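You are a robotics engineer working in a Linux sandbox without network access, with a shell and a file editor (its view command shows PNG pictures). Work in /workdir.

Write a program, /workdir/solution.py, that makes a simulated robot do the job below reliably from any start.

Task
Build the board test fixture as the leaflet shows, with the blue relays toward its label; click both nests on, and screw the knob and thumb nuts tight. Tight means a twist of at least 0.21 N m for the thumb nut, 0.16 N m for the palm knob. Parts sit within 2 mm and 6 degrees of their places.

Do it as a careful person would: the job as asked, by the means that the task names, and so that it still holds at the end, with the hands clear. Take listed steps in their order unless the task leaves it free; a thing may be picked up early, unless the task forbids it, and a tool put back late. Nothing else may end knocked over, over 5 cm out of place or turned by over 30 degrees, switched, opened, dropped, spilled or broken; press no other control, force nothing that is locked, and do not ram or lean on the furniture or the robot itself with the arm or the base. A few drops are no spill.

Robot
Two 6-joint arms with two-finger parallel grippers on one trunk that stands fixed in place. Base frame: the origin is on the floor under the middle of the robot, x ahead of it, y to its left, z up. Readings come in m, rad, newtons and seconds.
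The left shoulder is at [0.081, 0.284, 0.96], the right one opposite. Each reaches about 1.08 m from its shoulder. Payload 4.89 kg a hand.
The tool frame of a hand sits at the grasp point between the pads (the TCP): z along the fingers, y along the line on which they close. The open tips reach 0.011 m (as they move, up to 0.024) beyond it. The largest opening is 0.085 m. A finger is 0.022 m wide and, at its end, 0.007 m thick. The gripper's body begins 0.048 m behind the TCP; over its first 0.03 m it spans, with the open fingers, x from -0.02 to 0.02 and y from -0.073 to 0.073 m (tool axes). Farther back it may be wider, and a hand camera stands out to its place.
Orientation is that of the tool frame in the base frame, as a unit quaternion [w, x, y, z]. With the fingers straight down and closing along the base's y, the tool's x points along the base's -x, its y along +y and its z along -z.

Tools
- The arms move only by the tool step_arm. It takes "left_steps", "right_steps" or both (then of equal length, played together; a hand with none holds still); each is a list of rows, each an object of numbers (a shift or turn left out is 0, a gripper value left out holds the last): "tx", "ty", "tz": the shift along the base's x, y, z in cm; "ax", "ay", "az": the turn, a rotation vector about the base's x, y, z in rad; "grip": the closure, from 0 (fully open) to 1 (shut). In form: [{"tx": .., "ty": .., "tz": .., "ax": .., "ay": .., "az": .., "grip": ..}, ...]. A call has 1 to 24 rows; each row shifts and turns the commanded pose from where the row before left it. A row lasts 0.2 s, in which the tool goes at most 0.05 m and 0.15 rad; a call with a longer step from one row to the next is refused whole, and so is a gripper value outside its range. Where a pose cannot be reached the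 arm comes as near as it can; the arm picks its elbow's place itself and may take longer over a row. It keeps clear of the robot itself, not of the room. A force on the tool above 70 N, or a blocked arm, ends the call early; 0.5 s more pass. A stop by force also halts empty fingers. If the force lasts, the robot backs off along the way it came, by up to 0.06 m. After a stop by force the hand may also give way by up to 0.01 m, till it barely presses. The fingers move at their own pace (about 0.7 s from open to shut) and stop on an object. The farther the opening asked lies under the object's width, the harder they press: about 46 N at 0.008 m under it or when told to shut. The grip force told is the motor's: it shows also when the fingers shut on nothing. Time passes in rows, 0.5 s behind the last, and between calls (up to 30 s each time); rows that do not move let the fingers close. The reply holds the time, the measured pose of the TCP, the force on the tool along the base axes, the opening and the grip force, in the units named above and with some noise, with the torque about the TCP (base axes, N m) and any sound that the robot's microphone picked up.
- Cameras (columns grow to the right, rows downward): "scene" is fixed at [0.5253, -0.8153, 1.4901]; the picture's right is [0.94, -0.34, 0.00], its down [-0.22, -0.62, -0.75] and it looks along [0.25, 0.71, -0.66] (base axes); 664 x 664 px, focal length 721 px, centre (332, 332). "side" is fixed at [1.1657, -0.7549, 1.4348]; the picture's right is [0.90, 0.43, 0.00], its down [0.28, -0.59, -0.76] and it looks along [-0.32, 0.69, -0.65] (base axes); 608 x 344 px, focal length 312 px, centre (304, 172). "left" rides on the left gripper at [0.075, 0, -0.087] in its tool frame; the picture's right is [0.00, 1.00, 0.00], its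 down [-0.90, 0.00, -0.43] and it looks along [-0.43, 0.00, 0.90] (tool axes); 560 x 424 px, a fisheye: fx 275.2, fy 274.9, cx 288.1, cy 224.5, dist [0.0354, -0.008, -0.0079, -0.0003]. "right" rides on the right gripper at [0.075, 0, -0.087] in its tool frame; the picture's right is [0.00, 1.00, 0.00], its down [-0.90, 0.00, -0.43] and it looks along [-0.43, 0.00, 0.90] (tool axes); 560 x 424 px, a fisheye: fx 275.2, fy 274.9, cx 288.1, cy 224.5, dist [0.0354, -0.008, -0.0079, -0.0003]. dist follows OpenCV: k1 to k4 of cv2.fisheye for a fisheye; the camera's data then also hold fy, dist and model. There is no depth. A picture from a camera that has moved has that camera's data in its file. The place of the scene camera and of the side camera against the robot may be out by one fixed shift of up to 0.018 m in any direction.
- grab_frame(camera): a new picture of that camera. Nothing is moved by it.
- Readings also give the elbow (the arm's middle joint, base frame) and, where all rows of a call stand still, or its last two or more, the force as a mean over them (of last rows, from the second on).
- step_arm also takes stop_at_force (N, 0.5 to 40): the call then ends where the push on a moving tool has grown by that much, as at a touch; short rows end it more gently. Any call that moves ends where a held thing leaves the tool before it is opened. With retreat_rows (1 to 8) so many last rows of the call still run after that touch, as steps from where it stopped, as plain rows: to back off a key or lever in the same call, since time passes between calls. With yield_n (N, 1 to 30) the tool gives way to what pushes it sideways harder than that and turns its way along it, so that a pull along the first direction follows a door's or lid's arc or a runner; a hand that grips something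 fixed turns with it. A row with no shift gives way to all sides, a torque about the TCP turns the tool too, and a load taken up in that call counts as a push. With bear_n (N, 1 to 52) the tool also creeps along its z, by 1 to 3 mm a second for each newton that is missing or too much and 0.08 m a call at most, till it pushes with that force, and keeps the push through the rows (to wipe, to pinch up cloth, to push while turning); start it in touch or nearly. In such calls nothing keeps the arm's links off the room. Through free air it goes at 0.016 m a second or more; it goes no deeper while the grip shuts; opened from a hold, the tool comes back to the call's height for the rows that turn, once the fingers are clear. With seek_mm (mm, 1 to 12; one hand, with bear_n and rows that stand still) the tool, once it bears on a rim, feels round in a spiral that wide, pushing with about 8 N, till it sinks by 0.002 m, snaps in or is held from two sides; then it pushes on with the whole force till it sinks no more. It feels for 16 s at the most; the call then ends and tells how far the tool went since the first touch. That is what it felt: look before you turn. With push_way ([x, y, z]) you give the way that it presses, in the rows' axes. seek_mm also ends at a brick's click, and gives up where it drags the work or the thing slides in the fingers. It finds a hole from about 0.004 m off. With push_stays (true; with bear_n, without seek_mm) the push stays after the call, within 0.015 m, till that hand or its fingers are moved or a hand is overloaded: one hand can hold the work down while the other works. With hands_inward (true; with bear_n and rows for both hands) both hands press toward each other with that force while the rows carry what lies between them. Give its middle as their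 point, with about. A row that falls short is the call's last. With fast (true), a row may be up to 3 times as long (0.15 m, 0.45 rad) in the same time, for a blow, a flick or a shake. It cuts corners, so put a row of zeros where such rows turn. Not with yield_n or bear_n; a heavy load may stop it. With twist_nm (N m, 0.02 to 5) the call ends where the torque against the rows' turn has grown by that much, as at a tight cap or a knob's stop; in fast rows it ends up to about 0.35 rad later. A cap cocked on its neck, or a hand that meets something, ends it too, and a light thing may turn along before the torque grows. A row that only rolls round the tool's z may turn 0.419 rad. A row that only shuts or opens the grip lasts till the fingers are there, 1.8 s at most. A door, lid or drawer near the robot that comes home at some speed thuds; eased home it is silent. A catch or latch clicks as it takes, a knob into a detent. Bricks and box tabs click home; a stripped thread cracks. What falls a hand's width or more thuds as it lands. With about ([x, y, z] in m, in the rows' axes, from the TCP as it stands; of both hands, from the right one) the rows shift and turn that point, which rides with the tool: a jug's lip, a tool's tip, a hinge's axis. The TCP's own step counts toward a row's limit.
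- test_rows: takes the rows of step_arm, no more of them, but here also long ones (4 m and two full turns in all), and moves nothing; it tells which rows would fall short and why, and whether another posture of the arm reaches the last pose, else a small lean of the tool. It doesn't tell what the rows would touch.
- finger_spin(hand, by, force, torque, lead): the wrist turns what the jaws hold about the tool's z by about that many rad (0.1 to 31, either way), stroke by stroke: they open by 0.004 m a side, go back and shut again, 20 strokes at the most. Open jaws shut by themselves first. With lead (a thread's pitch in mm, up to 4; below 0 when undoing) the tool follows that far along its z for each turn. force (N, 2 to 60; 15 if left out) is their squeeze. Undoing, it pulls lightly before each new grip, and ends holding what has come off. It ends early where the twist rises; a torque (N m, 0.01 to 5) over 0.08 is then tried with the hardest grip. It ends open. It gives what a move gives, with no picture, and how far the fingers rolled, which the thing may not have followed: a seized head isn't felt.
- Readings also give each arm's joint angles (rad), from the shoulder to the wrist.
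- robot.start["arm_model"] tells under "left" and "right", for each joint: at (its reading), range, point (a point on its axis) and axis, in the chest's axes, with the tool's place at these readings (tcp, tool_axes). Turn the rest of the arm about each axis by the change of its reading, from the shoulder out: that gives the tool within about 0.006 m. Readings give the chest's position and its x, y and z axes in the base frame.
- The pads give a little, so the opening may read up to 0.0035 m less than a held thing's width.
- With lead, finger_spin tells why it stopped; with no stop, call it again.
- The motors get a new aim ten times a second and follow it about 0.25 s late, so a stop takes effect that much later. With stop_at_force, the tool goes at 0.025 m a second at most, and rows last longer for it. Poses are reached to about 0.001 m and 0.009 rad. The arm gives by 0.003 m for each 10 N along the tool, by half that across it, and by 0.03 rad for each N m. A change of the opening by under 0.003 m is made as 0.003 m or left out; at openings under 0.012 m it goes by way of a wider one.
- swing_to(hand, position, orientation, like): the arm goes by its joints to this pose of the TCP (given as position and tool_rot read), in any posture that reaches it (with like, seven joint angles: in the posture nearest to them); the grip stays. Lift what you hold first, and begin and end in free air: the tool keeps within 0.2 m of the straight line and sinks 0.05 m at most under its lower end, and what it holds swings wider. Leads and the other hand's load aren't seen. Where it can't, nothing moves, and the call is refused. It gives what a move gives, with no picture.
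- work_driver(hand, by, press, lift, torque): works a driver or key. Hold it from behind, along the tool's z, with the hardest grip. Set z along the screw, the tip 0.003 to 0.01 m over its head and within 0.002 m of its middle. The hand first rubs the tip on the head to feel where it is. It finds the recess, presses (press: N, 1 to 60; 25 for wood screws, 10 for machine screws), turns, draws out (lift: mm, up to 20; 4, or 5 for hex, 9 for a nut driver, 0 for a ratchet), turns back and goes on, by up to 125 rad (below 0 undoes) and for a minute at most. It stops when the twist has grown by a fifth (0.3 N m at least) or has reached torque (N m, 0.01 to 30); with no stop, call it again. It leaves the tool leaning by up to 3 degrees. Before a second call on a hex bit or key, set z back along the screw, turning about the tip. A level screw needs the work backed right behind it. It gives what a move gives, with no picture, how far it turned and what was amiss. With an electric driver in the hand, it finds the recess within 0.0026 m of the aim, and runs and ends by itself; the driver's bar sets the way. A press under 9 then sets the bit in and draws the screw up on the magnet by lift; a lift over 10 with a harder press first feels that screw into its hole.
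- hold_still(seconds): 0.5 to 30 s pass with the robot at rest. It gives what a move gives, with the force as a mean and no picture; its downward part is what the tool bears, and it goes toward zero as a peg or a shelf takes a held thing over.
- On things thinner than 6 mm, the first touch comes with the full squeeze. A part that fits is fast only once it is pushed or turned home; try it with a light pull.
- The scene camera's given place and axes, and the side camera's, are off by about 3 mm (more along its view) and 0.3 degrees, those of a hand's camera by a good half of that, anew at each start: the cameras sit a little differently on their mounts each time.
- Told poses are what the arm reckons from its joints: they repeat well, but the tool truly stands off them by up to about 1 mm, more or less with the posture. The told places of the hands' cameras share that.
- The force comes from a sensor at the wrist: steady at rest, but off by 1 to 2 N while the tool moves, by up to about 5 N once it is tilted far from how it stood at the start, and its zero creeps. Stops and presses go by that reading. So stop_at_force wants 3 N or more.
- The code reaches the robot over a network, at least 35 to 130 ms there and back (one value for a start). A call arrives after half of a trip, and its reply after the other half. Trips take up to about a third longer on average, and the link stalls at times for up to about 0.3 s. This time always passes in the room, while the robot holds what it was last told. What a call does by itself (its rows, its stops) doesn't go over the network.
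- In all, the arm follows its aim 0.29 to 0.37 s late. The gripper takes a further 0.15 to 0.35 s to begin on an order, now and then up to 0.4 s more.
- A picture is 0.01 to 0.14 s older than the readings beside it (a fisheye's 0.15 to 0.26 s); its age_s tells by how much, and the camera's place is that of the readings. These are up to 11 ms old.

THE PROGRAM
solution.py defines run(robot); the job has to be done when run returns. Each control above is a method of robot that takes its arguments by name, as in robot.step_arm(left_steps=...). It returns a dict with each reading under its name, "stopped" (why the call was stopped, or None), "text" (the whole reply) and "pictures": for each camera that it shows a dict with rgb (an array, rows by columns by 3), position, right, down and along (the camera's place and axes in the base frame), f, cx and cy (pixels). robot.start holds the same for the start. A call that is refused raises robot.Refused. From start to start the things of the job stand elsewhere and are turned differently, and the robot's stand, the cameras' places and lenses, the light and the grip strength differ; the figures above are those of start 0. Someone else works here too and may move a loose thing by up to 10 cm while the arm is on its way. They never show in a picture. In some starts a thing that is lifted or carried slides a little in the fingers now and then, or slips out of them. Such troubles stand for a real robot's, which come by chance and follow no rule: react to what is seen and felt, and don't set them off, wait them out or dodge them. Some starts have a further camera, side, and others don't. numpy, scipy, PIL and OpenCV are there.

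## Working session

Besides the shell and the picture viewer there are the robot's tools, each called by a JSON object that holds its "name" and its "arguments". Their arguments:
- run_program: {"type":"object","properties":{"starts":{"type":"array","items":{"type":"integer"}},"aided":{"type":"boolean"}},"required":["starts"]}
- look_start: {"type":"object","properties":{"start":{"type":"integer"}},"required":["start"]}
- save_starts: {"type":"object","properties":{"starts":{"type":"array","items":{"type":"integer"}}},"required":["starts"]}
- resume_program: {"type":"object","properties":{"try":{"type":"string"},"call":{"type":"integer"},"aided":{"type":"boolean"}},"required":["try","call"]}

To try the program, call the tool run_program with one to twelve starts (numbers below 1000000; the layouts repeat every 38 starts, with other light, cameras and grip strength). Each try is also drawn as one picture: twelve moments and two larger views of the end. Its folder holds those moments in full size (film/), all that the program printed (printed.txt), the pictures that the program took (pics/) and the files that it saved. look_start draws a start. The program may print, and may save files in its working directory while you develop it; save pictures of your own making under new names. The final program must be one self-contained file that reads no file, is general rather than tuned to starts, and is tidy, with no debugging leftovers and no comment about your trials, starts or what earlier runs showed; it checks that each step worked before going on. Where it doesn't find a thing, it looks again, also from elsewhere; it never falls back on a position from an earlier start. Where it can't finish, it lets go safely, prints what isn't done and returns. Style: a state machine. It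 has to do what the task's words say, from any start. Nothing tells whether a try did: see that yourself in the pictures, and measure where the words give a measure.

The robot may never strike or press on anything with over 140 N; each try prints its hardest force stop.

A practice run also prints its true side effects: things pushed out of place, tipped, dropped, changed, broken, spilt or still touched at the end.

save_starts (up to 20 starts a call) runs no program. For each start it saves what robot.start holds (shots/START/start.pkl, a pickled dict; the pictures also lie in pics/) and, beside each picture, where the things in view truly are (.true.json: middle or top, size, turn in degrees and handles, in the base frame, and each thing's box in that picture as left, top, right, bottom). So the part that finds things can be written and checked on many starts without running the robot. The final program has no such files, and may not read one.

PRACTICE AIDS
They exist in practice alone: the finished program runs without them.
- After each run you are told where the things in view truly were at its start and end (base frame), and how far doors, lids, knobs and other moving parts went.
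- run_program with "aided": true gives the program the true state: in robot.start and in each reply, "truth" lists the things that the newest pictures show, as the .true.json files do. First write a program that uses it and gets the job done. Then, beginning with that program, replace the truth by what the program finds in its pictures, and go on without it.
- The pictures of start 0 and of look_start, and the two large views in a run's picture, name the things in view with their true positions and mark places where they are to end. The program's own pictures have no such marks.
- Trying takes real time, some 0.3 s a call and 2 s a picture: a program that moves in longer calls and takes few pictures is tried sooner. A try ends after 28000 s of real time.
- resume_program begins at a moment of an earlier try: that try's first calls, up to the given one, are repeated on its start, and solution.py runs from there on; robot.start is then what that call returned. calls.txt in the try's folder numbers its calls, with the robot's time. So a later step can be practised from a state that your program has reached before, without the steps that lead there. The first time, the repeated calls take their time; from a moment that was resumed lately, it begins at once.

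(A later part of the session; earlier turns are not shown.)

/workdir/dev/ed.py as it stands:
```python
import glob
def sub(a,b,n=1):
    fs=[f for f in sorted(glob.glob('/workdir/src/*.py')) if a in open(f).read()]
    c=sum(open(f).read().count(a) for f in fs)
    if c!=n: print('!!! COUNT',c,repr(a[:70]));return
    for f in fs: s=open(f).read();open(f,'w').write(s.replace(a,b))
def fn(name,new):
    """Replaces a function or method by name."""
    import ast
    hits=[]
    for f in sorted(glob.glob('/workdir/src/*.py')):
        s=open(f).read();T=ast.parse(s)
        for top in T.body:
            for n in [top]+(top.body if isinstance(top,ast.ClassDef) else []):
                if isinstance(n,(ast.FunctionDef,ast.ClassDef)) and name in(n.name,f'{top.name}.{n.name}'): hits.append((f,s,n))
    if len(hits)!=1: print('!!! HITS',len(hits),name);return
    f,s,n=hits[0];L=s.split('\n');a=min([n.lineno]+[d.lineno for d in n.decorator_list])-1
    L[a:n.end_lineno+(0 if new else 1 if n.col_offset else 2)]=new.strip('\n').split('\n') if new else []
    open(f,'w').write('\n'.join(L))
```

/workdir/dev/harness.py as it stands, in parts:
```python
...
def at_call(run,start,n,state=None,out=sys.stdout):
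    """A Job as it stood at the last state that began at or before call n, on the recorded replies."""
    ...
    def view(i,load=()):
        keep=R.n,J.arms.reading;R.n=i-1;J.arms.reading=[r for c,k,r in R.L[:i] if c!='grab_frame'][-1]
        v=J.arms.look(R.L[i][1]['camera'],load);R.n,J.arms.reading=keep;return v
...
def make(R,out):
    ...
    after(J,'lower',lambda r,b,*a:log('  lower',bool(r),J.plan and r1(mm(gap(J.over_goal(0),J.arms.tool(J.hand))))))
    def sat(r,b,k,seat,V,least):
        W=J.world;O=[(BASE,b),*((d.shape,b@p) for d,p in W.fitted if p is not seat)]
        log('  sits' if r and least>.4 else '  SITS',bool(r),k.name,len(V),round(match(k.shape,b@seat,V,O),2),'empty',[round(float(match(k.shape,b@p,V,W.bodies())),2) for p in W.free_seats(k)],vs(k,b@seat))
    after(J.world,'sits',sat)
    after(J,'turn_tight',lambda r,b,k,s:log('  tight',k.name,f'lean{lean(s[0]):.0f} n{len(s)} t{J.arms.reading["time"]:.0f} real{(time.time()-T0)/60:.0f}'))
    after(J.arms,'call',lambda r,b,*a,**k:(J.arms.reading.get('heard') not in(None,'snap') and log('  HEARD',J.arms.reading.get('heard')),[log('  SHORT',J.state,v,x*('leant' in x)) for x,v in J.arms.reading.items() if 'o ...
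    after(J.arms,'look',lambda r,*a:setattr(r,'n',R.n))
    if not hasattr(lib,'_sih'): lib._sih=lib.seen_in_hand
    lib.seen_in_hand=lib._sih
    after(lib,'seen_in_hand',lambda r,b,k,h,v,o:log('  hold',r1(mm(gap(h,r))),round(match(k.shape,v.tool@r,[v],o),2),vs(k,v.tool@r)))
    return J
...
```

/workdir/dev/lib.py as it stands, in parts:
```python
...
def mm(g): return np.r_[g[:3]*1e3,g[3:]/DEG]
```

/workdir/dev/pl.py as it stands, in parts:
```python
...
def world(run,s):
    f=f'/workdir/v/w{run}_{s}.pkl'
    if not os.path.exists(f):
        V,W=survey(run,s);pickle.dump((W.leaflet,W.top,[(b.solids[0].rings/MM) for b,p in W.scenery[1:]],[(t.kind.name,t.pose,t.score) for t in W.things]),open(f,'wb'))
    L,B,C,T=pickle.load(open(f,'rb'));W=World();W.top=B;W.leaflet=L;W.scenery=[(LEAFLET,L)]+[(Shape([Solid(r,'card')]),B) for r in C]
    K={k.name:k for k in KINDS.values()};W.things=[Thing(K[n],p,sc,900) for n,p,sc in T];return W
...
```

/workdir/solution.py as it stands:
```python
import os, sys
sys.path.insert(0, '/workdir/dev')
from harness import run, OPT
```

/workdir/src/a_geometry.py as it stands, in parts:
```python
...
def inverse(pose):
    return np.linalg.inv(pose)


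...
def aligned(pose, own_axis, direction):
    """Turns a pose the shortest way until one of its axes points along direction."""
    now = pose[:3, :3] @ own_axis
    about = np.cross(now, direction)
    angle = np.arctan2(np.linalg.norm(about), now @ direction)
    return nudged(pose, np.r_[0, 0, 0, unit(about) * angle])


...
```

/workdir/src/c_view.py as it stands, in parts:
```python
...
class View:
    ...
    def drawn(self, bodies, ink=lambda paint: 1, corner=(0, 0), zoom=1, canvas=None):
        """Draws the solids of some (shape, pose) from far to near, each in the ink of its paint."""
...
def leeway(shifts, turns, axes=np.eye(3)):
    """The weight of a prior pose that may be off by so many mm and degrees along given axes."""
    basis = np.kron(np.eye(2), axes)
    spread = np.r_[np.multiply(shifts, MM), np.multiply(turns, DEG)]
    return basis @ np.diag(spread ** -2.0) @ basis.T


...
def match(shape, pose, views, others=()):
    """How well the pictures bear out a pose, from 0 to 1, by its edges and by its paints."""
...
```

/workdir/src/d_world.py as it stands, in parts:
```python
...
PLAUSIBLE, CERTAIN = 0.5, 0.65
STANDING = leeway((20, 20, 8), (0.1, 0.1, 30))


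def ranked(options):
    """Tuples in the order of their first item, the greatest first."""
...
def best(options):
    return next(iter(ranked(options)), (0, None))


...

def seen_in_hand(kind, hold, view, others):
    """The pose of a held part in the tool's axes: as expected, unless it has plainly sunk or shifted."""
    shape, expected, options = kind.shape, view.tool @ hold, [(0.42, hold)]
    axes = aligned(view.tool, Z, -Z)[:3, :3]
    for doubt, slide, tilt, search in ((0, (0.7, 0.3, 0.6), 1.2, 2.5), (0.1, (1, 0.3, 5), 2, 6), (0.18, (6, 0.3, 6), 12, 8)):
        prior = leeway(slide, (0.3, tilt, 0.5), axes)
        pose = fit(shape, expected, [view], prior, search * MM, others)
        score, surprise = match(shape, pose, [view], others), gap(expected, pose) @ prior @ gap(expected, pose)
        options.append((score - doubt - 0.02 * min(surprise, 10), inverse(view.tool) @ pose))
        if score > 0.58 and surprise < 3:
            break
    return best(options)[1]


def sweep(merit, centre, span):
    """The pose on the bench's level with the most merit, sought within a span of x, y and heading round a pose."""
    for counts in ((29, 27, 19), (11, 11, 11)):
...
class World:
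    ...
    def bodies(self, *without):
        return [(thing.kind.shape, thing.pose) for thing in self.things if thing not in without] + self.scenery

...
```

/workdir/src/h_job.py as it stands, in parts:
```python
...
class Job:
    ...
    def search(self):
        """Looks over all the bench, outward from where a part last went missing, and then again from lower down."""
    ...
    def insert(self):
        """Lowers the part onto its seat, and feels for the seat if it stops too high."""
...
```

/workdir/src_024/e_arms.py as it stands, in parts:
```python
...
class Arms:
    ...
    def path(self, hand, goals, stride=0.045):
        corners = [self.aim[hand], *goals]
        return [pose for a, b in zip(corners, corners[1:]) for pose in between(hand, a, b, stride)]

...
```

View /workdir/v/a.png

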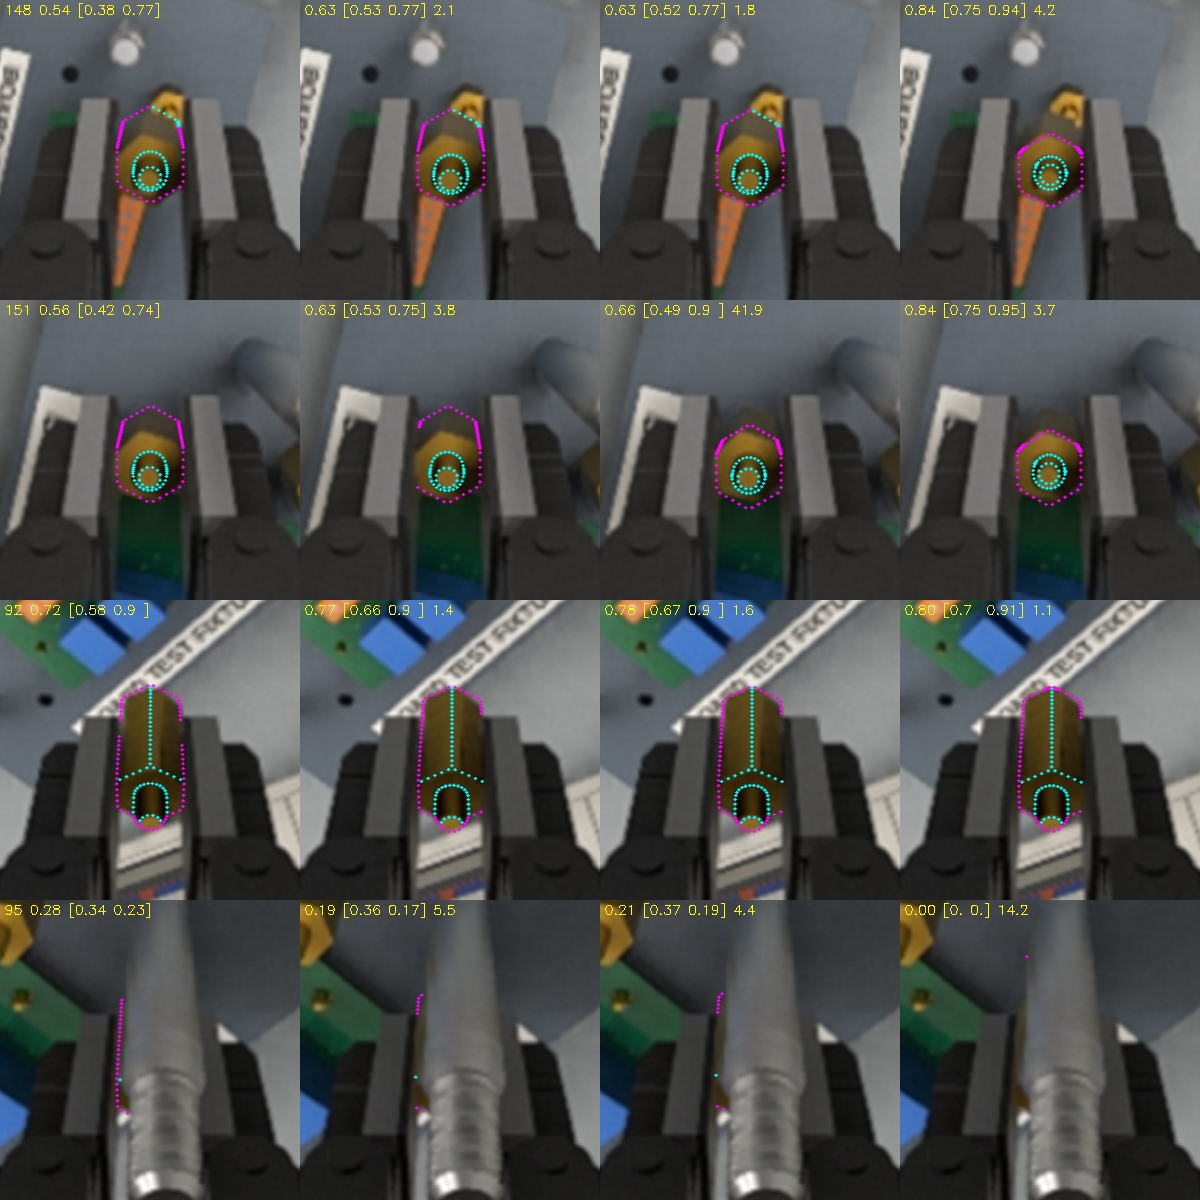

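```bash
cd /workdir && python3 - <<'E'
import glob,re
for f in sorted(glob.glob('runs/02[2-9]*/log.txt')):
    cur=''
    for l in open(f):
        if 'study > grasp' in l: cur=re.search(r'grasp ([a-z ]+) \[',l)[1]+' '+re.search(r'lean\S+',l)[0]
        if '  hold' in l:
            v=[abs(float(x)) for x in re.findall(r'\[(-?\d+\.\d+(?:, -?\d+\.\d+){5})\]',l)[0].split(',')]
            if max(v[:3])>2 or max(v[3:])>3 or 'ERR' in l: print(f[5:18],cur,l.strip())
E
```

```text
022_start111/ nest lean5/5 [279]   hold [-0.0, 0.0, -0.2, -0.1, -0.4, 0.2] 0.88 ERR(26,58,69;1/0)
022_start111/ nest lean5/5 [282]   hold [0.1, 0.1, -0.2, -0.0, -0.3, -0.0] 0.86 ERR(46,25,13;1/0)
022_start111/ thumb nut lean52/39 [651]   hold [0.2, -0.0, -0.2, -0.1, -1.5, 0.0] 0.87 ERR(23,-81,-35;180/0)
022_start111/ thumb nut lean52/38 [674]   hold [-0.3, 0.1, 0.3, 0.1, 0.2, -0.0] 0.78 ERR(105,70,44;0/0)
022_start111/ thumb nut lean52/38 [677]   hold [-0.1, -0.1, -0.0, 0.0, 0.4, -0.1] 0.74 ERR(131,69,14;1/0)
022_start77/l nest lean10/10 [241]   hold [-0.3, -0.1, 0.3, -0.0, -0.5, 0.0] 0.92 ERR(23,-317,94;0/0)
022_start77/l nest lean10/10 [245]   hold [-0.1, 0.0, 0.2, -0.0, -0.2, -0.0] 0.92 ERR(44,-349,64;1/0)
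022_start78/l relay board lean7/0 [42]   hold [1.2, -0.3, 9.9, 0.3, 5.9, -0.8] 0.78 err(0,0,1;6/5)
022_start78/l pillar lean22/44 [163]   hold [2.6, -0.0, 3.7, -0.0, 7.4, 0.0] 0.95 ERR(1,-1,-1;7/1)
022_start78/l nest lean0/0 [261]   hold [-0.2, -0.0, 1.0, 0.0, -0.3, 0.0] 0.86 ERR(89,-357,121;0/0)
022_start78/l nest lean0/0 [264]   hold [-0.2, -0.0, 0.3, 0.0, -0.1, 0.0] 0.84 ERR(124,-369,64;0/0)
022_start78/l nest lean0/1 [306]   hold [-0.5, -0.1, 3.3, 0.0, 2.6, 0.1] 0.87 err(-1,-1,-1;3/3)
022_start78/l thumb nut lean0/0 [536]   hold [-0.6, -0.0, 0.3, 0.0, 0.5, -0.1] 0.88 ERR(88,291,122;0/0)
022_start78/l thumb nut lean0/0 [539]   hold [-0.2, -0.0, 0.3, 0.0, 0.0, -0.1] 0.88 ERR(84,315,109;0/0)
022_start96/l pillar lean0/0 [143]   hold [-0.2, 0.4, 1.8, 0.3, 0.7, 0.1] 0.62 ERR(-0,-1,-3;1/0)
022_start96/l nest lean10/10 [239]   hold [-0.5, -0.0, 0.2, 0.1, -0.6, -0.0] 0.87 ERR(-164,-231,122;0/0)
022_start96/l nest lean10/10 [242]   hold [0.1, 0.1, -0.1, 0.1, 0.2, -0.0] 0.88 ERR(-129,-251,66;0/0)
022_start96/l press plate lean0/0 [346]   hold [0.2, -0.0, 5.1, 0.0, 0.5, 0.1] 0.91 err(0,-1,1;1/1)
023_start101/ probe block lean10/5 [240]   hold [-0.4, 0.4, 0.2, 0.2, -0.0, -0.5] 0.55 ERR(1,-1,-1;0/10)
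023_start101/ probe block lean10/5 [243]   hold [-0.1, -0.0, 0.1, 0.1, 1.0, -0.4] 0.59 ERR(1,0,-1;1/9)
023_start80/l probe block lean0/1 [202]   hold [-1.0, -0.1, 2.3, -0.0, 2.8, 0.2] 0.88 err(0,1,-1;3/1)
023_start80/l press plate lean0/0 [358]   hold [-0.0, -0.0, 3.7, 0.0, -0.6, -0.0] 0.92 err(1,0,0;0/1)
023_start90/l pillar lean38/32 [124]   hold [0.2, -0.1, -0.1, -0.0, -1.2, -0.1] 0.87 ERR(-0,1,0;1/6)
023_start90/l press plate lean0/0 [384]   hold [0.0, -0.0, 4.1, 0.0, -0.6, 0.2] 0.89 err(1,1,1;0/1)
024_start104/ nest lean0/0 [239]   hold [-0.3, -0.0, 6.0, -0.1, -0.2, 0.2] 0.85 err(0,0,-0;0/1)
024_start107/ pillar lean22/22 [151]   hold [-8.9, -0.1, 1.4, -0.1, -10.0, -0.2] 0.84 ERR(-2,4,-5;10/1)
024_start107/ pillar lean0/41 [202]   hold [-0.3, -0.1, -2.1, -0.0, 0.8, 0.1] 0.77 err(0,-0,-1;89/90)
024_start107/ probe block lean0/0 [281]   hold [-0.1, 0.0, 0.2, -0.1, 0.3, -0.0] 0.69 ERR(-1,-1,-3;0/0)
024_start108/ palm knob lean0/0 [451]   hold [-1.4, 0.1, 3.9, -0.0, 0.6, 0.0] 0.87
024_start112/ nest lean0/0 [280]   hold [-0.3, -0.0, 5.6, 0.0, 5.6, 0.1] 0.89 err(0,-0,0;5/6)
024_start81/l relay board lean5/1 [42]   hold [-1.3, -0.0, 2.3, 0.0, -4.1, -0.0] 0.87 err(-0,0,0;4/4)
024_start81/l nest lean0/0 [261]   hold [-0.4, -0.1, 3.7, 0.0, 0.0, -0.1] 0.82 err(1,0,-0;0/1)
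024_start91/l relay board lean0/0 [47]   hold [-0.9, -0.0, 2.3, 0.1, -4.0, -0.1] 0.87 err(1,-1,1;4/4)
024_start94/l pillar lean0/1 [125]   hold [0.3, 0.2, -0.0, -0.0, 0.1, -0.2] 0.73 ERR(1,1,-3;0/2)
```

```bash
cd /workdir && cat > /tmp/e.py <<'E'
import sys;sys.path.insert(0,'/workdir/dev')
from ed import *
fn('seen_in_hand','''
def seen_in_hand(kind, hold, view, others):
    """The pose of a held part in the tool's axes: as expected, unless it has plainly sunk or shifted."""
    shape, expected, options = kind.shape, view.tool @ hold, [(0.42, hold)]
    axes = aligned(view.tool, Z, -Z)[:3, :3]
    for doubt, slide, tilt, search in SLIDES:
        prior = leeway(slide, (0.3, tilt, 0.5), axes)
        pose = fit(shape, expected, [view], prior, search * MM, others)
        shrunk = view.drawn([(shape, pose)]).sum() / (view.drawn([(shape, expected)]).sum() + 1)
        score = match(shape, pose, [view], others) * min(1, shrunk / 0.9)
        surprise = gap(expected, pose) @ prior @ gap(expected, pose)
        options.append((score - doubt - 0.02 * min(surprise, 10), inverse(view.tool) @ pose))
        if score > 0.58 and surprise < 3:
            break
    return best(options)[1]
''')
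sub('''STANDING = leeway((20, 20, 8), (0.1, 0.1, 30))
''','''STANDING = leeway((20, 20, 8), (0.1, 0.1, 30))
# Ways in which a held part may have moved: how unlikely it is, the slide in mm, the tilt in degrees, the search in mm.
SLIDES = ((0, (0.7, 0.3, 0.6), 1.2, 2.5), (0.1, (1, 0.3, 5), 2, 6), (0.18, (6, 0.3, 6), 12, 8))
''')
E
python3 /tmp/e.py; cat > /tmp/t.py <<'E'
import sys;sys.path.insert(0,'/workdir/dev')
from harness import *
for run,st,ns in ((24,107,(148,151)),(24,104,(239,)),(24,112,(280,)),(24,107,(202,))):
  J=at_call(run,st,ns[0]-1,None,open('/dev/null','w'))
  hold=J.plan.hold;O=J.world.bodies()
  for n in ns:
    v=J.view(n,[(J.kind.shape,hold)])
    new=lib._sih(J.kind,hold,v,O);print(st,n,J.kind.name,mm(gap(hold,new)));hold=new
E
python3 /tmp/t.py; cat solution.py
```

```text
107 148 pillar [-0.65  0.21 -0.32 -0.21 -0.22 -0.03]
107 151 pillar [-0.12 -0.56  0.14  0.1   0.12 -0.18]
104 239 nest [-0.27 -0.04  5.96 -0.12 -0.16  0.23]
112 280 nest [-0.28 -0.04  5.59  0.    5.58  0.1 ]
107 202 pillar [-0.32 -0.09 -2.1  -0.    0.79  0.07]
import os, sys
sys.path.insert(0, '/workdir/dev')
from harness import run, OPT
```

{"name": "run_program", "arguments": {"starts": [76,82,87,88,95,98,102,103,106,109,113,143], "aided": true}}

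```text
start 76: the program ran to its end; ended at 1341 s after 707 calls; force stops 0; side effects: none; picture: runs/025_start76/film.png
truly, at the start (base frame, m): fixture base middle [0.787, -0.049, 0.791], turned -16.0 degrees; relay board middle [0.826, -0.411, 0.748], turned 70.0 degrees; brass pillar middle [0.699, 0.334, 0.771], turned -49.0 degrees; brass pillar middle [0.786, 0.132, 0.76], turned -132.0 degrees; brass pillar middle [0.723, 0.098, 0.76], turned 93.0 degrees; brass pillar middle [0.638, 0.151, 0.76], turned 19.0 degrees; probe plate middle [0.961, -0.264, 0.764], turned -98.0 degrees; press plate middle [0.872, -0.251, 0.769], turned -98.0 degrees; probe block middle [0.633, 0.265, 0.749], turned 123.0 degrees; spring sleeve middle [0.759, 0.069, 0.755], turned -101.0 degrees; presser pin middle [0.816, 0.416, 0.756], turned -131.0 degrees; probe block middle [0.865, 0.432, 0.749], turned -3.0 degrees; spring sleeve middle [0.679, 0.184, 0.755], turned 175.0 degrees; presser pin middle [0.727, 0.194, 0.756], turned 142.0 degrees; board nest middle [0.71, 0.315, 0.745], turned -90.0 degrees; thumb nut middle [0.924, -0.415, 0.747], turned 111.0 degrees
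truly, at the end (base frame, m): fixture base middle [0.787, -0.049, 0.791], turned -16.0 degrees; relay board middle [0.787, -0.049, 0.768], turned -15.0 degrees; brass pillar middle [0.732, -0.054, 0.77], turned -167.0 degrees; brass pillar middle [0.832, -0.082, 0.77], turned 74.0 degrees; brass pillar middle [0.742, -0.017, 0.77], turned 15.0 degrees; probe plate middle [0.787, -0.05, 0.787], turned -16.0 degrees; press plate middle [0.787, -0.05, 0.83], turned 164.0 degrees; probe block middle [0.813, -0.057, 0.79], turned 164.0 degrees; spring sleeve middle [0.716, -0.03, 0.806], turned -97.0 degrees; presser pin middle [0.762, -0.043, 0.823], turned -169.0 degrees; probe block middle [0.763, -0.043, 0.79], turned -16.0 degrees; spring sleeve middle [0.859, -0.07, 0.806], turned 162.0 degrees; presser pin middle [0.812, -0.057, 0.823], turned 138.0 degrees; board nest middle [0.762, -0.043, 0.796], turned 164.0 degrees; thumb nut middle [0.858, -0.069, 0.836], turned 117.0 degrees; board nest middle [0.812, -0.057, 0.796], turned -16.0 degrees
carry: the probe block slipped out
insert: the probe block slipped out
The fixture is built.

start 82: the program ran to its end; ended at 1225 s after 682 calls; force stops 0; side effects: none; picture: runs/025_start82/film.png
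truly, at the start (base frame, m): fixture base middle [0.81, -0.101, 0.791], turned -89.0 degrees; relay board middle [0.504, -0.216, 0.748], turned 162.0 degrees; brass pillar middle [0.588, 0.36, 0.76], turned 140.0 degrees; brass pillar middle [0.807, 0.243, 0.76], turned -167.0 degrees; brass pillar middle [0.822, 0.288, 0.76], turned 70.0 degrees; brass pillar middle [0.581, 0.071, 0.76], turned 174.0 degrees; probe plate middle [0.719, -0.355, 0.764], turned -99.0 degrees; press plate middle [0.63, -0.341, 0.769], turned -99.0 degrees; probe block middle [0.629, 0.425, 0.749], turned -47.0 degrees; spring sleeve middle [0.787, 0.081, 0.755], turned 106.0 degrees; presser pin middle [0.611, 0.104, 0.756], turned 29.0 degrees; probe block middle [0.553, 0.407, 0.749], turned 62.0 degrees; spring sleeve middle [0.637, -0.101, 0.755], turned 13.0 degrees; presser pin middle [0.598, -0.143, 0.756], turned 146.0 degrees; board nest middle [0.569, 0.274, 0.745], turned 86.0 degrees; thumb nut middle [0.519, -0.03, 0.747], turned 170.0 degrees
truly, at the end (base frame, m): fixture base middle [0.81, -0.101, 0.791], turned -89.0 degrees; relay board middle [0.811, -0.101, 0.768], turned -89.0 degrees; brass pillar middle [0.793, -0.153, 0.77], turned 92.0 degrees; brass pillar middle [0.791, -0.049, 0.77], turned 105.0 degrees; brass pillar middle [0.831, -0.153, 0.77], turned -172.0 degrees; probe plate middle [0.811, -0.101, 0.787], turned -89.0 degrees; press plate middle [0.811, -0.101, 0.83], turned -89.0 degrees; probe block middle [0.812, -0.127, 0.79], turned 91.0 degrees; spring sleeve middle [0.812, -0.175, 0.806], turned 82.0 degrees; presser pin middle [0.81, -0.074, 0.823], turned 51.0 degrees; probe block middle [0.81, -0.075, 0.79], turned -89.0 degrees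; spring sleeve middle [0.809, -0.027, 0.806], turned 22.0 degrees; presser pin middle [0.811, -0.126, 0.823], turned 159.0 degrees; board nest middle [0.81, -0.075, 0.796], turned -89.0 degrees; thumb nut middle [0.809, -0.027, 0.836], turned 117.0 degrees; board nest middle [0.811, -0.127, 0.796], turned 91.0 degrees
The fixture is built.

start 87: the program ran to its end; ended at 1323 s after 712 calls; force stops 0; side effects: none; picture: runs/025_start87/film.png
truly, at the start (base frame, m): fixture base middle [0.796, 0.081, 0.791], turned -1.0 degrees; relay board middle [0.676, -0.044, 0.748], turned 104.0 degrees; brass pillar middle [0.62, 0.313, 0.76], turned -102.0 degrees; brass pillar middle [0.868, -0.048, 0.76], turned 144.0 degrees; brass pillar middle [0.869, 0.314, 0.76], turned -43.0 degrees; brass pillar middle [0.774, 0.367, 0.76], turned -94.0 degrees; probe plate middle [0.909, -0.265, 0.764], turned -82.0 degrees; press plate middle [0.82, -0.278, 0.769], turned -82.0 degrees; probe block middle [0.89, 0.426, 0.749], turned -31.0 degrees; spring sleeve middle [0.601, 0.277, 0.755], turned 6.0 degrees; presser pin middle [0.823, 0.415, 0.756], turned 157.0 degrees; probe block middle [0.675, 0.352, 0.749], turned 80.0 degrees; spring sleeve middle [0.617, 0.165, 0.755], turned 175.0 degrees; presser pin middle [0.662, 0.054, 0.756], turned 80.0 degrees; board nest middle [0.928, 0.448, 0.745], turned -111.0 degrees; thumb nut middle [0.637, -0.363, 0.747], turned -70.0 degrees
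truly, at the end (base frame, m): fixture base middle [0.796, 0.081, 0.791], turned -1.0 degrees; relay board middle [0.796, 0.08, 0.768], turned -1.0 degrees; brass pillar middle [0.848, 0.061, 0.77], turned 148.0 degrees; probe plate middle [0.796, 0.081, 0.787], turned -1.0 degrees; press plate middle [0.796, 0.081, 0.83], turned -1.0 degrees; probe block middle [0.823, 0.08, 0.79], turned 179.0 degrees; spring sleeve middle [0.722, 0.082, 0.806], turned 6.0 degrees; presser pin middle [0.822, 0.08, 0.823], turned 125.0 degrees; probe block middle [0.771, 0.081, 0.79], turned -1.0 degrees; spring sleeve middle [0.87, 0.08, 0.806], turned 173.0 degrees; presser pin middle [0.77, 0.081, 0.823], turned 83.0 degrees; board nest middle [0.77, 0.081, 0.797], turned 179.0 degrees; thumb nut middle [0.722, 0.082, 0.836], turned -33.0 degrees; board nest middle [0.822, 0.08, 0.796], turned 0.0 degrees; thumb nut middle [0.87, 0.079, 0.836], turned 33.0 degrees; palm knob middle [0.796, 0.081, 0.845], turned -122.0 degrees
grasp: the probe plate slipped out
The fixture is built.

start 88: the program ran to its end; ended at 1314 s after 738 calls; force stops 0; side effects: none; picture: runs/025_start88/film.png
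truly, at the start (base frame, m): fixture base middle [0.729, 0.017, 0.791], turned 85.0 degrees; relay board middle [0.565, 0.009, 0.748], turned -9.0 degrees; brass pillar middle [0.811, 0.141, 0.76], turned 162.0 degrees; brass pillar middle [0.823, 0.191, 0.76], turned 19.0 degrees; brass pillar middle [0.534, 0.2, 0.76], turned 169.0 degrees; brass pillar middle [0.834, 0.001, 0.76], turned 45.0 degrees; probe plate middle [0.841, -0.316, 0.764], turned -109.0 degrees; press plate middle [0.756, -0.286, 0.769], turned -109.0 degrees; probe block middle [0.529, 0.251, 0.749], turned 122.0 degrees; spring sleeve middle [0.643, 0.023, 0.755], turned 83.0 degrees; presser pin middle [0.589, 0.467, 0.756], turned -166.0 degrees; probe block middle [0.623, 0.21, 0.749], turned -108.0 degrees; spring sleeve middle [0.558, -0.057, 0.755], turned -33.0 degrees; presser pin middle [0.642, 0.281, 0.756], turned -79.0 degrees; board nest middle [0.56, 0.13, 0.745], turned 39.0 degrees; thumb nut middle [0.549, -0.475, 0.747], turned 128.0 degrees
truly, at the end (base frame, m): fixture base middle [0.729, 0.017, 0.791], turned 85.0 degrees; relay board middle [0.729, 0.017, 0.768], turned 85.0 degrees; brass pillar middle [0.706, -0.033, 0.77], turned -27.0 degrees; brass pillar middle [0.744, -0.036, 0.77], turned 159.0 degrees; probe plate middle [0.729, 0.017, 0.787], turned -95.0 degrees; press plate middle [0.729, 0.017, 0.83], turned -95.0 degrees; probe block middle [0.728, -0.009, 0.79], turned 85.0 degrees; spring sleeve middle [0.735, 0.09, 0.806], turned 96.0 degrees; probe block middle [0.732, 0.043, 0.79], turned -95.0 degrees; spring sleeve middle [0.723, -0.057, 0.806], turned -52.0 degrees; presser pin middle [0.727, -0.009, 0.823], turned -7.0 degrees; board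 nest middle [0.731, 0.043, 0.796], turned 85.0 degrees; thumb nut middle [0.723, -0.057, 0.836], turned 39.0 degrees; board nest middle [0.727, -0.009, 0.796], turned 85.0 degrees; thumb nut middle [0.735, 0.091, 0.836], turned 119.0 degrees; palm knob middle [0.729, 0.017, 0.845], turned 137.0 degrees
carry: the relay board slipped out
carry: the press plate slipped out
carry: the presser pin slipped out
The fixture is built.

start 95: the program ran to its end; ended at 1251 s after 674 calls; force stops 0; side effects: none; picture: runs/025_start95/film.png
truly, at the start (base frame, m): fixture base middle [0.735, -0.046, 0.791], turned -116.0 degrees; relay board middle [0.488, -0.284, 0.748], turned -54.0 degrees; brass pillar middle [0.711, 0.298, 0.76], turned 154.0 degrees; brass pillar middle [0.849, 0.102, 0.76], turned -95.0 degrees; brass pillar middle [0.782, 0.187, 0.76], turned -140.0 degrees; brass pillar middle [0.601, 0.048, 0.76], turned -41.0 degrees; probe plate middle [0.782, -0.35, 0.764], turned -94.0 degrees; press plate middle [0.692, -0.344, 0.769], turned -94.0 degrees; probe block middle [0.503, 0.218, 0.749], turned 73.0 degrees; spring sleeve middle [0.576, 0.218, 0.755], turned -26.0 degrees; presser pin middle [0.58, -0.128, 0.756], turned 39.0 degrees; probe block middle [0.609, 0.334, 0.749], turned -53.0 degrees; spring sleeve middle [0.889, 0.21, 0.755], turned 68.0 degrees; presser pin middle [0.831, 0.208, 0.756], turned 130.0 degrees; board nest middle [0.513, 0.383, 0.745], turned 32.0 degrees; thumb nut middle [0.631, -0.513, 0.747], turned -10.0 degrees
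truly, at the end (base frame, m): fixture base middle [0.735, -0.048, 0.791], turned -117.0 degrees; relay board middle [0.735, -0.048, 0.768], turned -116.0 degrees; brass pillar middle [0.728, -0.103, 0.77], turned 179.0 degrees; brass pillar middle [0.741, 0.007, 0.77], turned -60.0 degrees; brass pillar middle [0.694, -0.086, 0.77], turned 169.0 degrees; probe plate middle [0.735, -0.048, 0.787], turned 63.0 degrees; press plate middle [0.734, -0.048, 0.83], turned 63.0 degrees; probe block middle [0.723, -0.072, 0.79], turned -117.0 degrees; spring sleeve middle [0.768, 0.017, 0.806], turned -50.0 degrees; presser pin middle [0.722, -0.072, 0.823], turned 38.0 degrees; probe block middle [0.747, -0.025, 0.79], turned 63.0 degrees; spring sleeve middle [0.701, -0.115, 0.806], turned 54.0 degrees; presser pin middle [0.746, -0.025, 0.823], turned 76.0 degrees; board nest middle [0.723, -0.072, 0.797], turned -117.0 degrees; thumb nut middle [0.701, -0.114, 0.836], turned 34.0 degrees; board nest middle [0.747, -0.025, 0.797], turned -117.0 degrees
The fixture is built.

start 98: the program ran to its end; ended at 1281 s after 681 calls; force stops 0; side effects: none; picture: runs/025_start98/film.png
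truly, at the start (base frame, m): fixture base middle [0.806, -0.06, 0.791], turned 140.0 degrees; relay board middle [0.528, -0.359, 0.748], turned 68.0 degrees; brass pillar middle [0.559, 0.385, 0.76], turned -17.0 degrees; brass pillar middle [0.756, 0.281, 0.76], turned -49.0 degrees; brass pillar middle [0.68, 0.358, 0.76], turned -24.0 degrees; brass pillar middle [0.794, 0.106, 0.76], turned 6.0 degrees; probe plate middle [0.803, -0.319, 0.764], turned -90.0 degrees; press plate middle [0.713, -0.32, 0.769], turned -90.0 degrees; probe block middle [0.819, 0.149, 0.749], turned 0.0 degrees; spring sleeve middle [0.558, 0.006, 0.755], turned 87.0 degrees; presser pin middle [0.784, 0.37, 0.756], turned 81.0 degrees; probe block middle [0.54, 0.215, 0.749], turned -85.0 degrees; spring sleeve middle [0.55, -0.04, 0.755], turned -155.0 degrees; presser pin middle [0.562, 0.08, 0.756], turned 128.0 degrees; board nest middle [0.626, -0.028, 0.745], turned -79.0 degrees; thumb nut middle [0.909, -0.443, 0.747], turned -165.0 degrees
truly, at the end (base frame, m): fixture base middle [0.806, -0.06, 0.791], turned 140.0 degrees; relay board middle [0.806, -0.06, 0.768], turned 140.0 degrees; brass pillar middle [0.858, -0.079, 0.77], turned 125.0 degrees; brass pillar middle [0.754, -0.041, 0.77], turned -129.0 degrees; brass pillar middle [0.834, -0.108, 0.77], turned -56.0 degrees; brass pillar middle [0.778, -0.012, 0.77], turned 7.0 degrees; probe plate middle [0.806, -0.06, 0.787], turned -40.0 degrees; press plate middle [0.806, -0.06, 0.83], turned -40.0 degrees; probe block middle [0.787, -0.043, 0.79], turned -40.0 degrees; spring sleeve middle [0.749, -0.012, 0.806], turned 95.0 degrees; presser pin middle [0.826, -0.077, 0.823], turned 11.0 degrees; probe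 block middle [0.827, -0.076, 0.79], turned -40.0 degrees; spring sleeve middle [0.863, -0.107, 0.806], turned -170.0 degrees; presser pin middle [0.786, -0.043, 0.823], turned -125.0 degrees; board nest middle [0.826, -0.077, 0.796], turned 140.0 degrees; thumb nut middle [0.749, -0.013, 0.836], turned -131.0 degrees
The fixture is built.

start 102: the program ran to its end; ended at 1333 s after 689 calls; force stops 0; side effects: none; picture: runs/025_start102/film.png
truly, at the start (base frame, m): fixture base middle [0.713, -0.096, 0.791], turned 147.0 degrees; relay board middle [0.488, -0.026, 0.748], turned 140.0 degrees; brass pillar middle [0.578, 0.071, 0.76], turned 21.0 degrees; brass pillar middle [0.818, 0.089, 0.76], turned 175.0 degrees; brass pillar middle [0.75, 0.343, 0.76], turned -53.0 degrees; brass pillar middle [0.698, 0.362, 0.76], turned -35.0 degrees; probe plate middle [0.767, -0.306, 0.764], turned -95.0 degrees; press plate middle [0.677, -0.298, 0.769], turned -95.0 degrees; probe block middle [0.49, 0.139, 0.749], turned 109.0 degrees; spring sleeve middle [0.565, 0.239, 0.755], turned -162.0 degrees; presser pin middle [0.584, 0.438, 0.756], turned 141.0 degrees; probe block middle [0.628, 0.08, 0.749], turned 109.0 degrees; spring sleeve middle [0.511, 0.264, 0.755], turned 35.0 degrees; presser pin middle [0.844, 0.202, 0.756], turned 20.0 degrees; board nest middle [0.547, -0.08, 0.745], turned -90.0 degrees; thumb nut middle [0.572, -0.482, 0.747], turned 85.0 degrees
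truly, at the end (base frame, m): fixture base middle [0.713, -0.097, 0.791], turned 147.0 degrees; relay board middle [0.713, -0.097, 0.768], turned 147.0 degrees; brass pillar middle [0.747, -0.141, 0.77], turned 14.0 degrees; brass pillar middle [0.767, -0.109, 0.77], turned 116.0 degrees; brass pillar middle [0.659, -0.085, 0.77], turned -122.0 degrees; probe plate middle [0.713, -0.097, 0.787], turned 147.0 degrees; press plate middle [0.713, -0.097, 0.83], turned 147.0 degrees; probe block middle [0.736, -0.111, 0.79], turned 147.0 degrees; spring sleeve middle [0.651, -0.057, 0.806], turned -178.0 degrees; presser pin middle [0.691, -0.083, 0.823], turned 162.0 degrees; probe block middle [0.692, -0.083, 0.79], turned 147.0 degrees; spring sleeve middle [0.775, -0.137, 0.806], turned -8.0 degrees; presser pin middle [0.735, -0.111, 0.823], turned 41.0 degrees; board nest middle [0.692, -0.082, 0.796], turned -33.0 degrees; thumb nut middle [0.775, -0.137, 0.836], turned 147.0 degrees; board nest middle [0.735, -0.111, 0.796], turned -33.0 degrees
grasp: the nest has moved
carry: the thumb nut slipped out
The fixture is built.

start 103: the program ran to its end; ended at 1271 s after 676 calls; force stops 0; side effects: none; picture: runs/025_start103/film.png
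truly, at the start (base frame, m): fixture base middle [0.624, -0.06, 0.791], turned -175.0 degrees; relay board middle [0.651, -0.459, 0.748], turned 74.0 degrees; brass pillar middle [0.566, 0.382, 0.76], turned -146.0 degrees; brass pillar middle [0.832, 0.131, 0.76], turned -174.0 degrees; brass pillar middle [0.634, 0.42, 0.76], turned 92.0 degrees; brass pillar middle [0.738, 0.379, 0.76], turned 98.0 degrees; probe plate middle [0.786, -0.294, 0.764], turned -85.0 degrees; press plate middle [0.696, -0.301, 0.769], turned -85.0 degrees; probe block middle [0.477, 0.101, 0.749], turned -147.0 degrees; spring sleeve middle [0.468, -0.08, 0.755], turned -87.0 degrees; presser pin middle [0.504, 0.281, 0.756], turned -124.0 degrees; probe block middle [0.666, 0.055, 0.749], turned -44.0 degrees; spring sleeve middle [0.533, 0.18, 0.755], turned -156.0 degrees; presser pin middle [0.592, 0.112, 0.756], turned -26.0 degrees; board nest middle [0.792, 0.059, 0.745], turned 44.0 degrees; thumb nut middle [0.707, -0.164, 0.747], turned 7.0 degrees
truly, at the end (base frame, m): fixture base middle [0.624, -0.06, 0.791], turned -176.0 degrees; relay board middle [0.624, -0.06, 0.768], turned -175.0 degrees; brass pillar middle [0.574, -0.083, 0.77], turned -106.0 degrees; brass pillar middle [0.678, -0.075, 0.77], turned 63.0 degrees; probe plate middle [0.624, -0.06, 0.787], turned 4.0 degrees; press plate middle [0.624, -0.06, 0.83], turned 4.0 degrees; probe block middle [0.598, -0.061, 0.79], turned -175.0 degrees; spring sleeve middle [0.55, -0.065, 0.806], turned -90.0 degrees; presser pin middle [0.65, -0.058, 0.823], turned -147.0 degrees; probe block middle [0.65, -0.058, 0.79], turned 4.0 degrees; spring sleeve middle [0.698, -0.054, 0.806], turned -175.0 degrees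; presser pin middle [0.598, -0.062, 0.823], turned -34.0 degrees; board nest middle [0.598, -0.062, 0.796], turned 5.0 degrees; thumb nut middle [0.698, -0.054, 0.836], turned -91.0 degrees; board nest middle [0.65, -0.057, 0.796], turned 4.0 degrees; thumb nut middle [0.55, -0.066, 0.836], turned 116.0 degrees
The fixture is built.

start 106: the program did not end by itself; ended at 46 s after 28 calls; force stops 0; side effects: none; picture: runs/025_start106/film.png
truly, at the start (base frame, m): fixture base middle [0.605, -0.032, 0.791], turned 178.0 degrees; relay board middle [0.652, -0.439, 0.748], turned 43.0 degrees; brass pillar middle [0.542, 0.284, 0.76], turned -155.0 degrees; brass pillar middle [0.82, 0.34, 0.76], turned 8.0 degrees; brass pillar middle [0.635, 0.052, 0.76], turned 42.0 degrees; brass pillar middle [0.678, 0.383, 0.76], turned -28.0 degrees; probe plate middle [0.794, -0.274, 0.764], turned -91.0 degrees; press plate middle [0.704, -0.273, 0.769], turned -91.0 degrees; probe block middle [0.577, 0.1, 0.749], turned -66.0 degrees; spring sleeve middle [0.533, 0.184, 0.755], turned 49.0 degrees; presser pin middle [0.755, 0.075, 0.756], turned 103.0 degrees; probe block middle [0.803, -0.02, 0.749], turned -74.0 degrees; spring sleeve middle [0.668, 0.329, 0.755], turned 141.0 degrees; presser pin middle [0.774, -0.061, 0.756], turned 90.0 degrees; board nest middle [0.94, 0.38, 0.745], turned -8.0 degrees; thumb nut middle [0.649, -0.145, 0.747], turned -105.0 degrees
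truly, at the end (base frame, m): fixture base middle [0.605, -0.032, 0.791], turned 178.0 degrees; relay board middle [0.652, -0.439, 0.748], turned 43.0 degrees; brass pillar middle [0.82, 0.34, 0.76], turned 8.0 degrees; brass pillar middle [0.635, 0.052, 0.76], turned 42.0 degrees; brass pillar middle [0.678, 0.383, 0.76], turned -28.0 degrees; probe plate middle [0.794, -0.274, 0.764], turned -91.0 degrees; press plate middle [0.704, -0.273, 0.769], turned -91.0 degrees; probe block middle [0.577, 0.1, 0.749], turned -66.0 degrees; spring sleeve middle [0.533, 0.184, 0.755], turned 49.0 degrees; presser pin middle [0.755, 0.075, 0.756], turned 103.0 degrees; probe block middle [0.803, -0.02, 0.749], turned -74.0 degrees; spring sleeve middle [0.668, 0.329, 0.755], turned 141.0 degrees; presser pin middle [0.774, -0.061, 0.756], turned 90.0 degrees; board nest middle [0.94, 0.38, 0.745], turned -8.0 degrees; thumb nut middle [0.649, -0.145, 0.747], turned -105.0 degrees; board nest middle [0.557, 0.384, 0.745], turned -76.0 degrees

start 109: the program ran to its end; ended at 1324 s after 688 calls; force stops 0; side effects: none; picture: runs/025_start109/film.png
truly, at the start (base frame, m): fixture base middle [0.62, -0.052, 0.791], turned -108.0 degrees; relay board middle [0.494, -0.133, 0.748], turned -90.0 degrees; brass pillar middle [0.796, 0.195, 0.76], turned 64.0 degrees; brass pillar middle [0.764, 0.36, 0.76], turned -77.0 degrees; brass pillar middle [0.61, 0.355, 0.76], turned -65.0 degrees; brass pillar middle [0.788, 0.236, 0.76], turned -12.0 degrees; probe plate middle [0.746, -0.268, 0.764], turned -90.0 degrees; press plate middle [0.656, -0.268, 0.769], turned -90.0 degrees; probe block middle [0.782, 0.019, 0.749], turned 40.0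 degrees; spring sleeve middle [0.67, 0.371, 0.755], turned 40.0 degrees; presser pin middle [0.599, 0.191, 0.756], turned -89.0 degrees; probe block middle [0.495, 0.025, 0.749], turned -160.0 degrees; spring sleeve middle [0.608, 0.146, 0.755], turned 94.0 degrees; presser pin middle [0.507, 0.162, 0.756], turned -170.0 degrees; board nest middle [0.539, 0.269, 0.745], turned 1.0 degrees; thumb nut middle [0.62, -0.508, 0.747], turned -158.0 degrees
truly, at the end (base frame, m): fixture base middle [0.62, -0.052, 0.791], turned -108.0 degrees; relay board middle [0.62, -0.052, 0.768], turned -108.0 degrees; brass pillar middle [0.586, -0.096, 0.77], turned -122.0 degrees; brass pillar middle [0.618, 0.003, 0.77], turned 27.0 degrees; probe plate middle [0.62, -0.052, 0.787], turned -108.0 degrees; press plate middle [0.62, -0.053, 0.83], turned -108.0 degrees; probe block middle [0.613, -0.077, 0.79], turned 72.0 degrees; spring sleeve middle [0.597, -0.123, 0.806], turned -10.0 degrees; presser pin middle [0.628, -0.028, 0.823], turned -93.0 degrees; probe block middle [0.629, -0.027, 0.79], turned -109.0 degrees; spring sleeve middle [0.643, 0.018, 0.806], turned 79.0 degrees; presser pin middle [0.612, -0.077, 0.823], turned 147.0 degrees; board nest middle [0.612, -0.077, 0.796], turned -108.0 degrees; thumb nut middle [0.597, -0.123, 0.836], turned 116.0 degrees; board nest middle [0.628, -0.027, 0.796], turned -110.0 degrees; thumb nut middle [0.643, 0.018, 0.836], turned -120.0 degrees
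carry: the relay board slipped out
The fixture is built.

start 113: the program ran to its end; ended at 1290 s after 697 calls; force stops 0; side effects: none; picture: runs/025_start113/film.png
truly, at the start (base frame, m): fixture base middle [0.451, -0.007, 0.791], turned -171.0 degrees; relay board middle [0.518, -0.142, 0.748], turned 30.0 degrees; brass pillar middle [0.517, 0.301, 0.76], turned -134.0 degrees; brass pillar middle [0.708, 0.257, 0.76], turned 39.0 degrees; brass pillar middle [0.437, 0.099, 0.76], turned 50.0 degrees; brass pillar middle [0.715, -0.129, 0.76], turned -13.0 degrees; probe plate middle [0.634, -0.274, 0.764], turned -83.0 degrees; press plate middle [0.544, -0.285, 0.769], turned -83.0 degrees; probe block middle [0.759, 0.292, 0.749], turned -172.0 degrees; spring sleeve middle [0.447, -0.149, 0.755], turned -88.0 degrees; presser pin middle [0.58, 0.1, 0.756], turned 73.0 degrees; probe block middle [0.641, 0.053, 0.749], turned 129.0 degrees; spring sleeve middle [0.723, -0.047, 0.755], turned -27.0 degrees; presser pin middle [0.792, 0.201, 0.756], turned -144.0 degrees; board nest middle [0.453, 0.171, 0.745], turned -30.0 degrees; thumb nut middle [0.804, -0.341, 0.747], turned 42.0 degrees
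truly, at the end (base frame, m): fixture base middle [0.451, -0.007, 0.791], turned -171.0 degrees; relay board middle [0.451, -0.008, 0.768], turned -171.0 degrees; brass pillar middle [0.402, -0.034, 0.77], turned -177.0 degrees; brass pillar middle [0.505, -0.018, 0.77], turned 40.0 degrees; probe plate middle [0.451, -0.008, 0.787], turned 9.0 degrees; press plate middle [0.451, -0.007, 0.83], turned 9.0 degrees; probe block middle [0.477, -0.004, 0.79], turned -171.0 degrees; spring sleeve middle [0.378, -0.018, 0.806], turned -74.0 degrees; presser pin middle [0.476, -0.003, 0.823], turned 98.0 degrees; probe block middle [0.425, -0.012, 0.79], turned -172.0 degrees; spring sleeve middle [0.524, 0.004, 0.806], turned -34.0 degrees; presser pin middle [0.425, -0.011, 0.823], turned -174.0 degrees; board nest middle [0.477, -0.004, 0.797], turned 9.0 degrees; thumb nut middle [0.524, 0.004, 0.836], turned -72.0 degrees; board nest middle [0.425, -0.011, 0.797], turned 8.0 degrees; thumb nut middle [0.378, -0.019, 0.836], turned -86.0 degrees
grasp: the fingers missed the probe block
The fixture is built.

start 143: the program ran to its end; ended at 1425 s after 713 calls; force stops 0; side effects: none; picture: runs/025_start143/film.png
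truly, at the start (base frame, m): fixture base middle [0.74, -0.033, 0.791], turned -154.0 degrees; relay board middle [0.72, -0.187, 0.748], turned -33.0 degrees; brass pillar middle [0.899, 0.07, 0.76], turned 121.0 degrees; brass pillar middle [0.945, 0.204, 0.76], turned -47.0 degrees; brass pillar middle [0.808, 0.41, 0.76], turned 114.0 degrees; brass pillar middle [0.989, 0.195, 0.76], turned -174.0 degrees; probe plate middle [0.923, -0.333, 0.764], turned -89.0 degrees; press plate middle [0.833, -0.335, 0.769], turned -89.0 degrees; probe block middle [0.905, -0.087, 0.749], turned 33.0 degrees; spring sleeve middle [0.739, 0.329, 0.755], turned -162.0 degrees; presser pin middle [0.676, 0.402, 0.756], turned -159.0 degrees; probe block middle [0.719, 0.185, 0.749], turned 44.0 degrees; spring sleeve middle [0.868, 0.44, 0.755], turned 137.0 degrees; presser pin middle [0.759, 0.179, 0.756], turned 177.0 degrees; board nest middle [0.996, 0.282, 0.745], turned 15.0 degrees; thumb nut middle [0.643, -0.274, 0.747], turned 9.0 degrees
truly, at the end (base frame, m): fixture base middle [0.74, -0.033, 0.791], turned -154.0 degrees; relay board middle [0.74, -0.033, 0.768], turned -154.0 degrees; brass pillar middle [0.779, 0.007, 0.77], turned 118.0 degrees; brass pillar middle [0.795, -0.027, 0.77], turned -6.0 degrees; brass pillar middle [0.701, -0.073, 0.77], turned 146.0 degrees; brass pillar middle [0.685, -0.038, 0.77], turned 86.0 degrees; probe plate middle [0.74, -0.033, 0.787], turned 26.0 degrees; press plate middle [0.74, -0.033, 0.83], turned 26.0 degrees; probe block middle [0.717, -0.044, 0.79], turned 26.0 degrees; spring sleeve middle [0.673, -0.065, 0.806], turned 160.0 degrees; presser pin middle [0.763, -0.022, 0.823], turned -149.0 degrees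; probe block middle [0.763, -0.021, 0.79], turned 26.0 degrees; spring sleeve middle [0.807, 0.0, 0.806], turned -99.0 degrees; presser pin middle [0.716, -0.044, 0.823], turned 172.0 degrees; board nest middle [0.763, -0.021, 0.797], turned 26.0 degrees; thumb nut middle [0.673, -0.065, 0.836], turned -1.0 degrees
grasp: the relay board has moved
check: the pillar is not in its place
The fixture is built.
```

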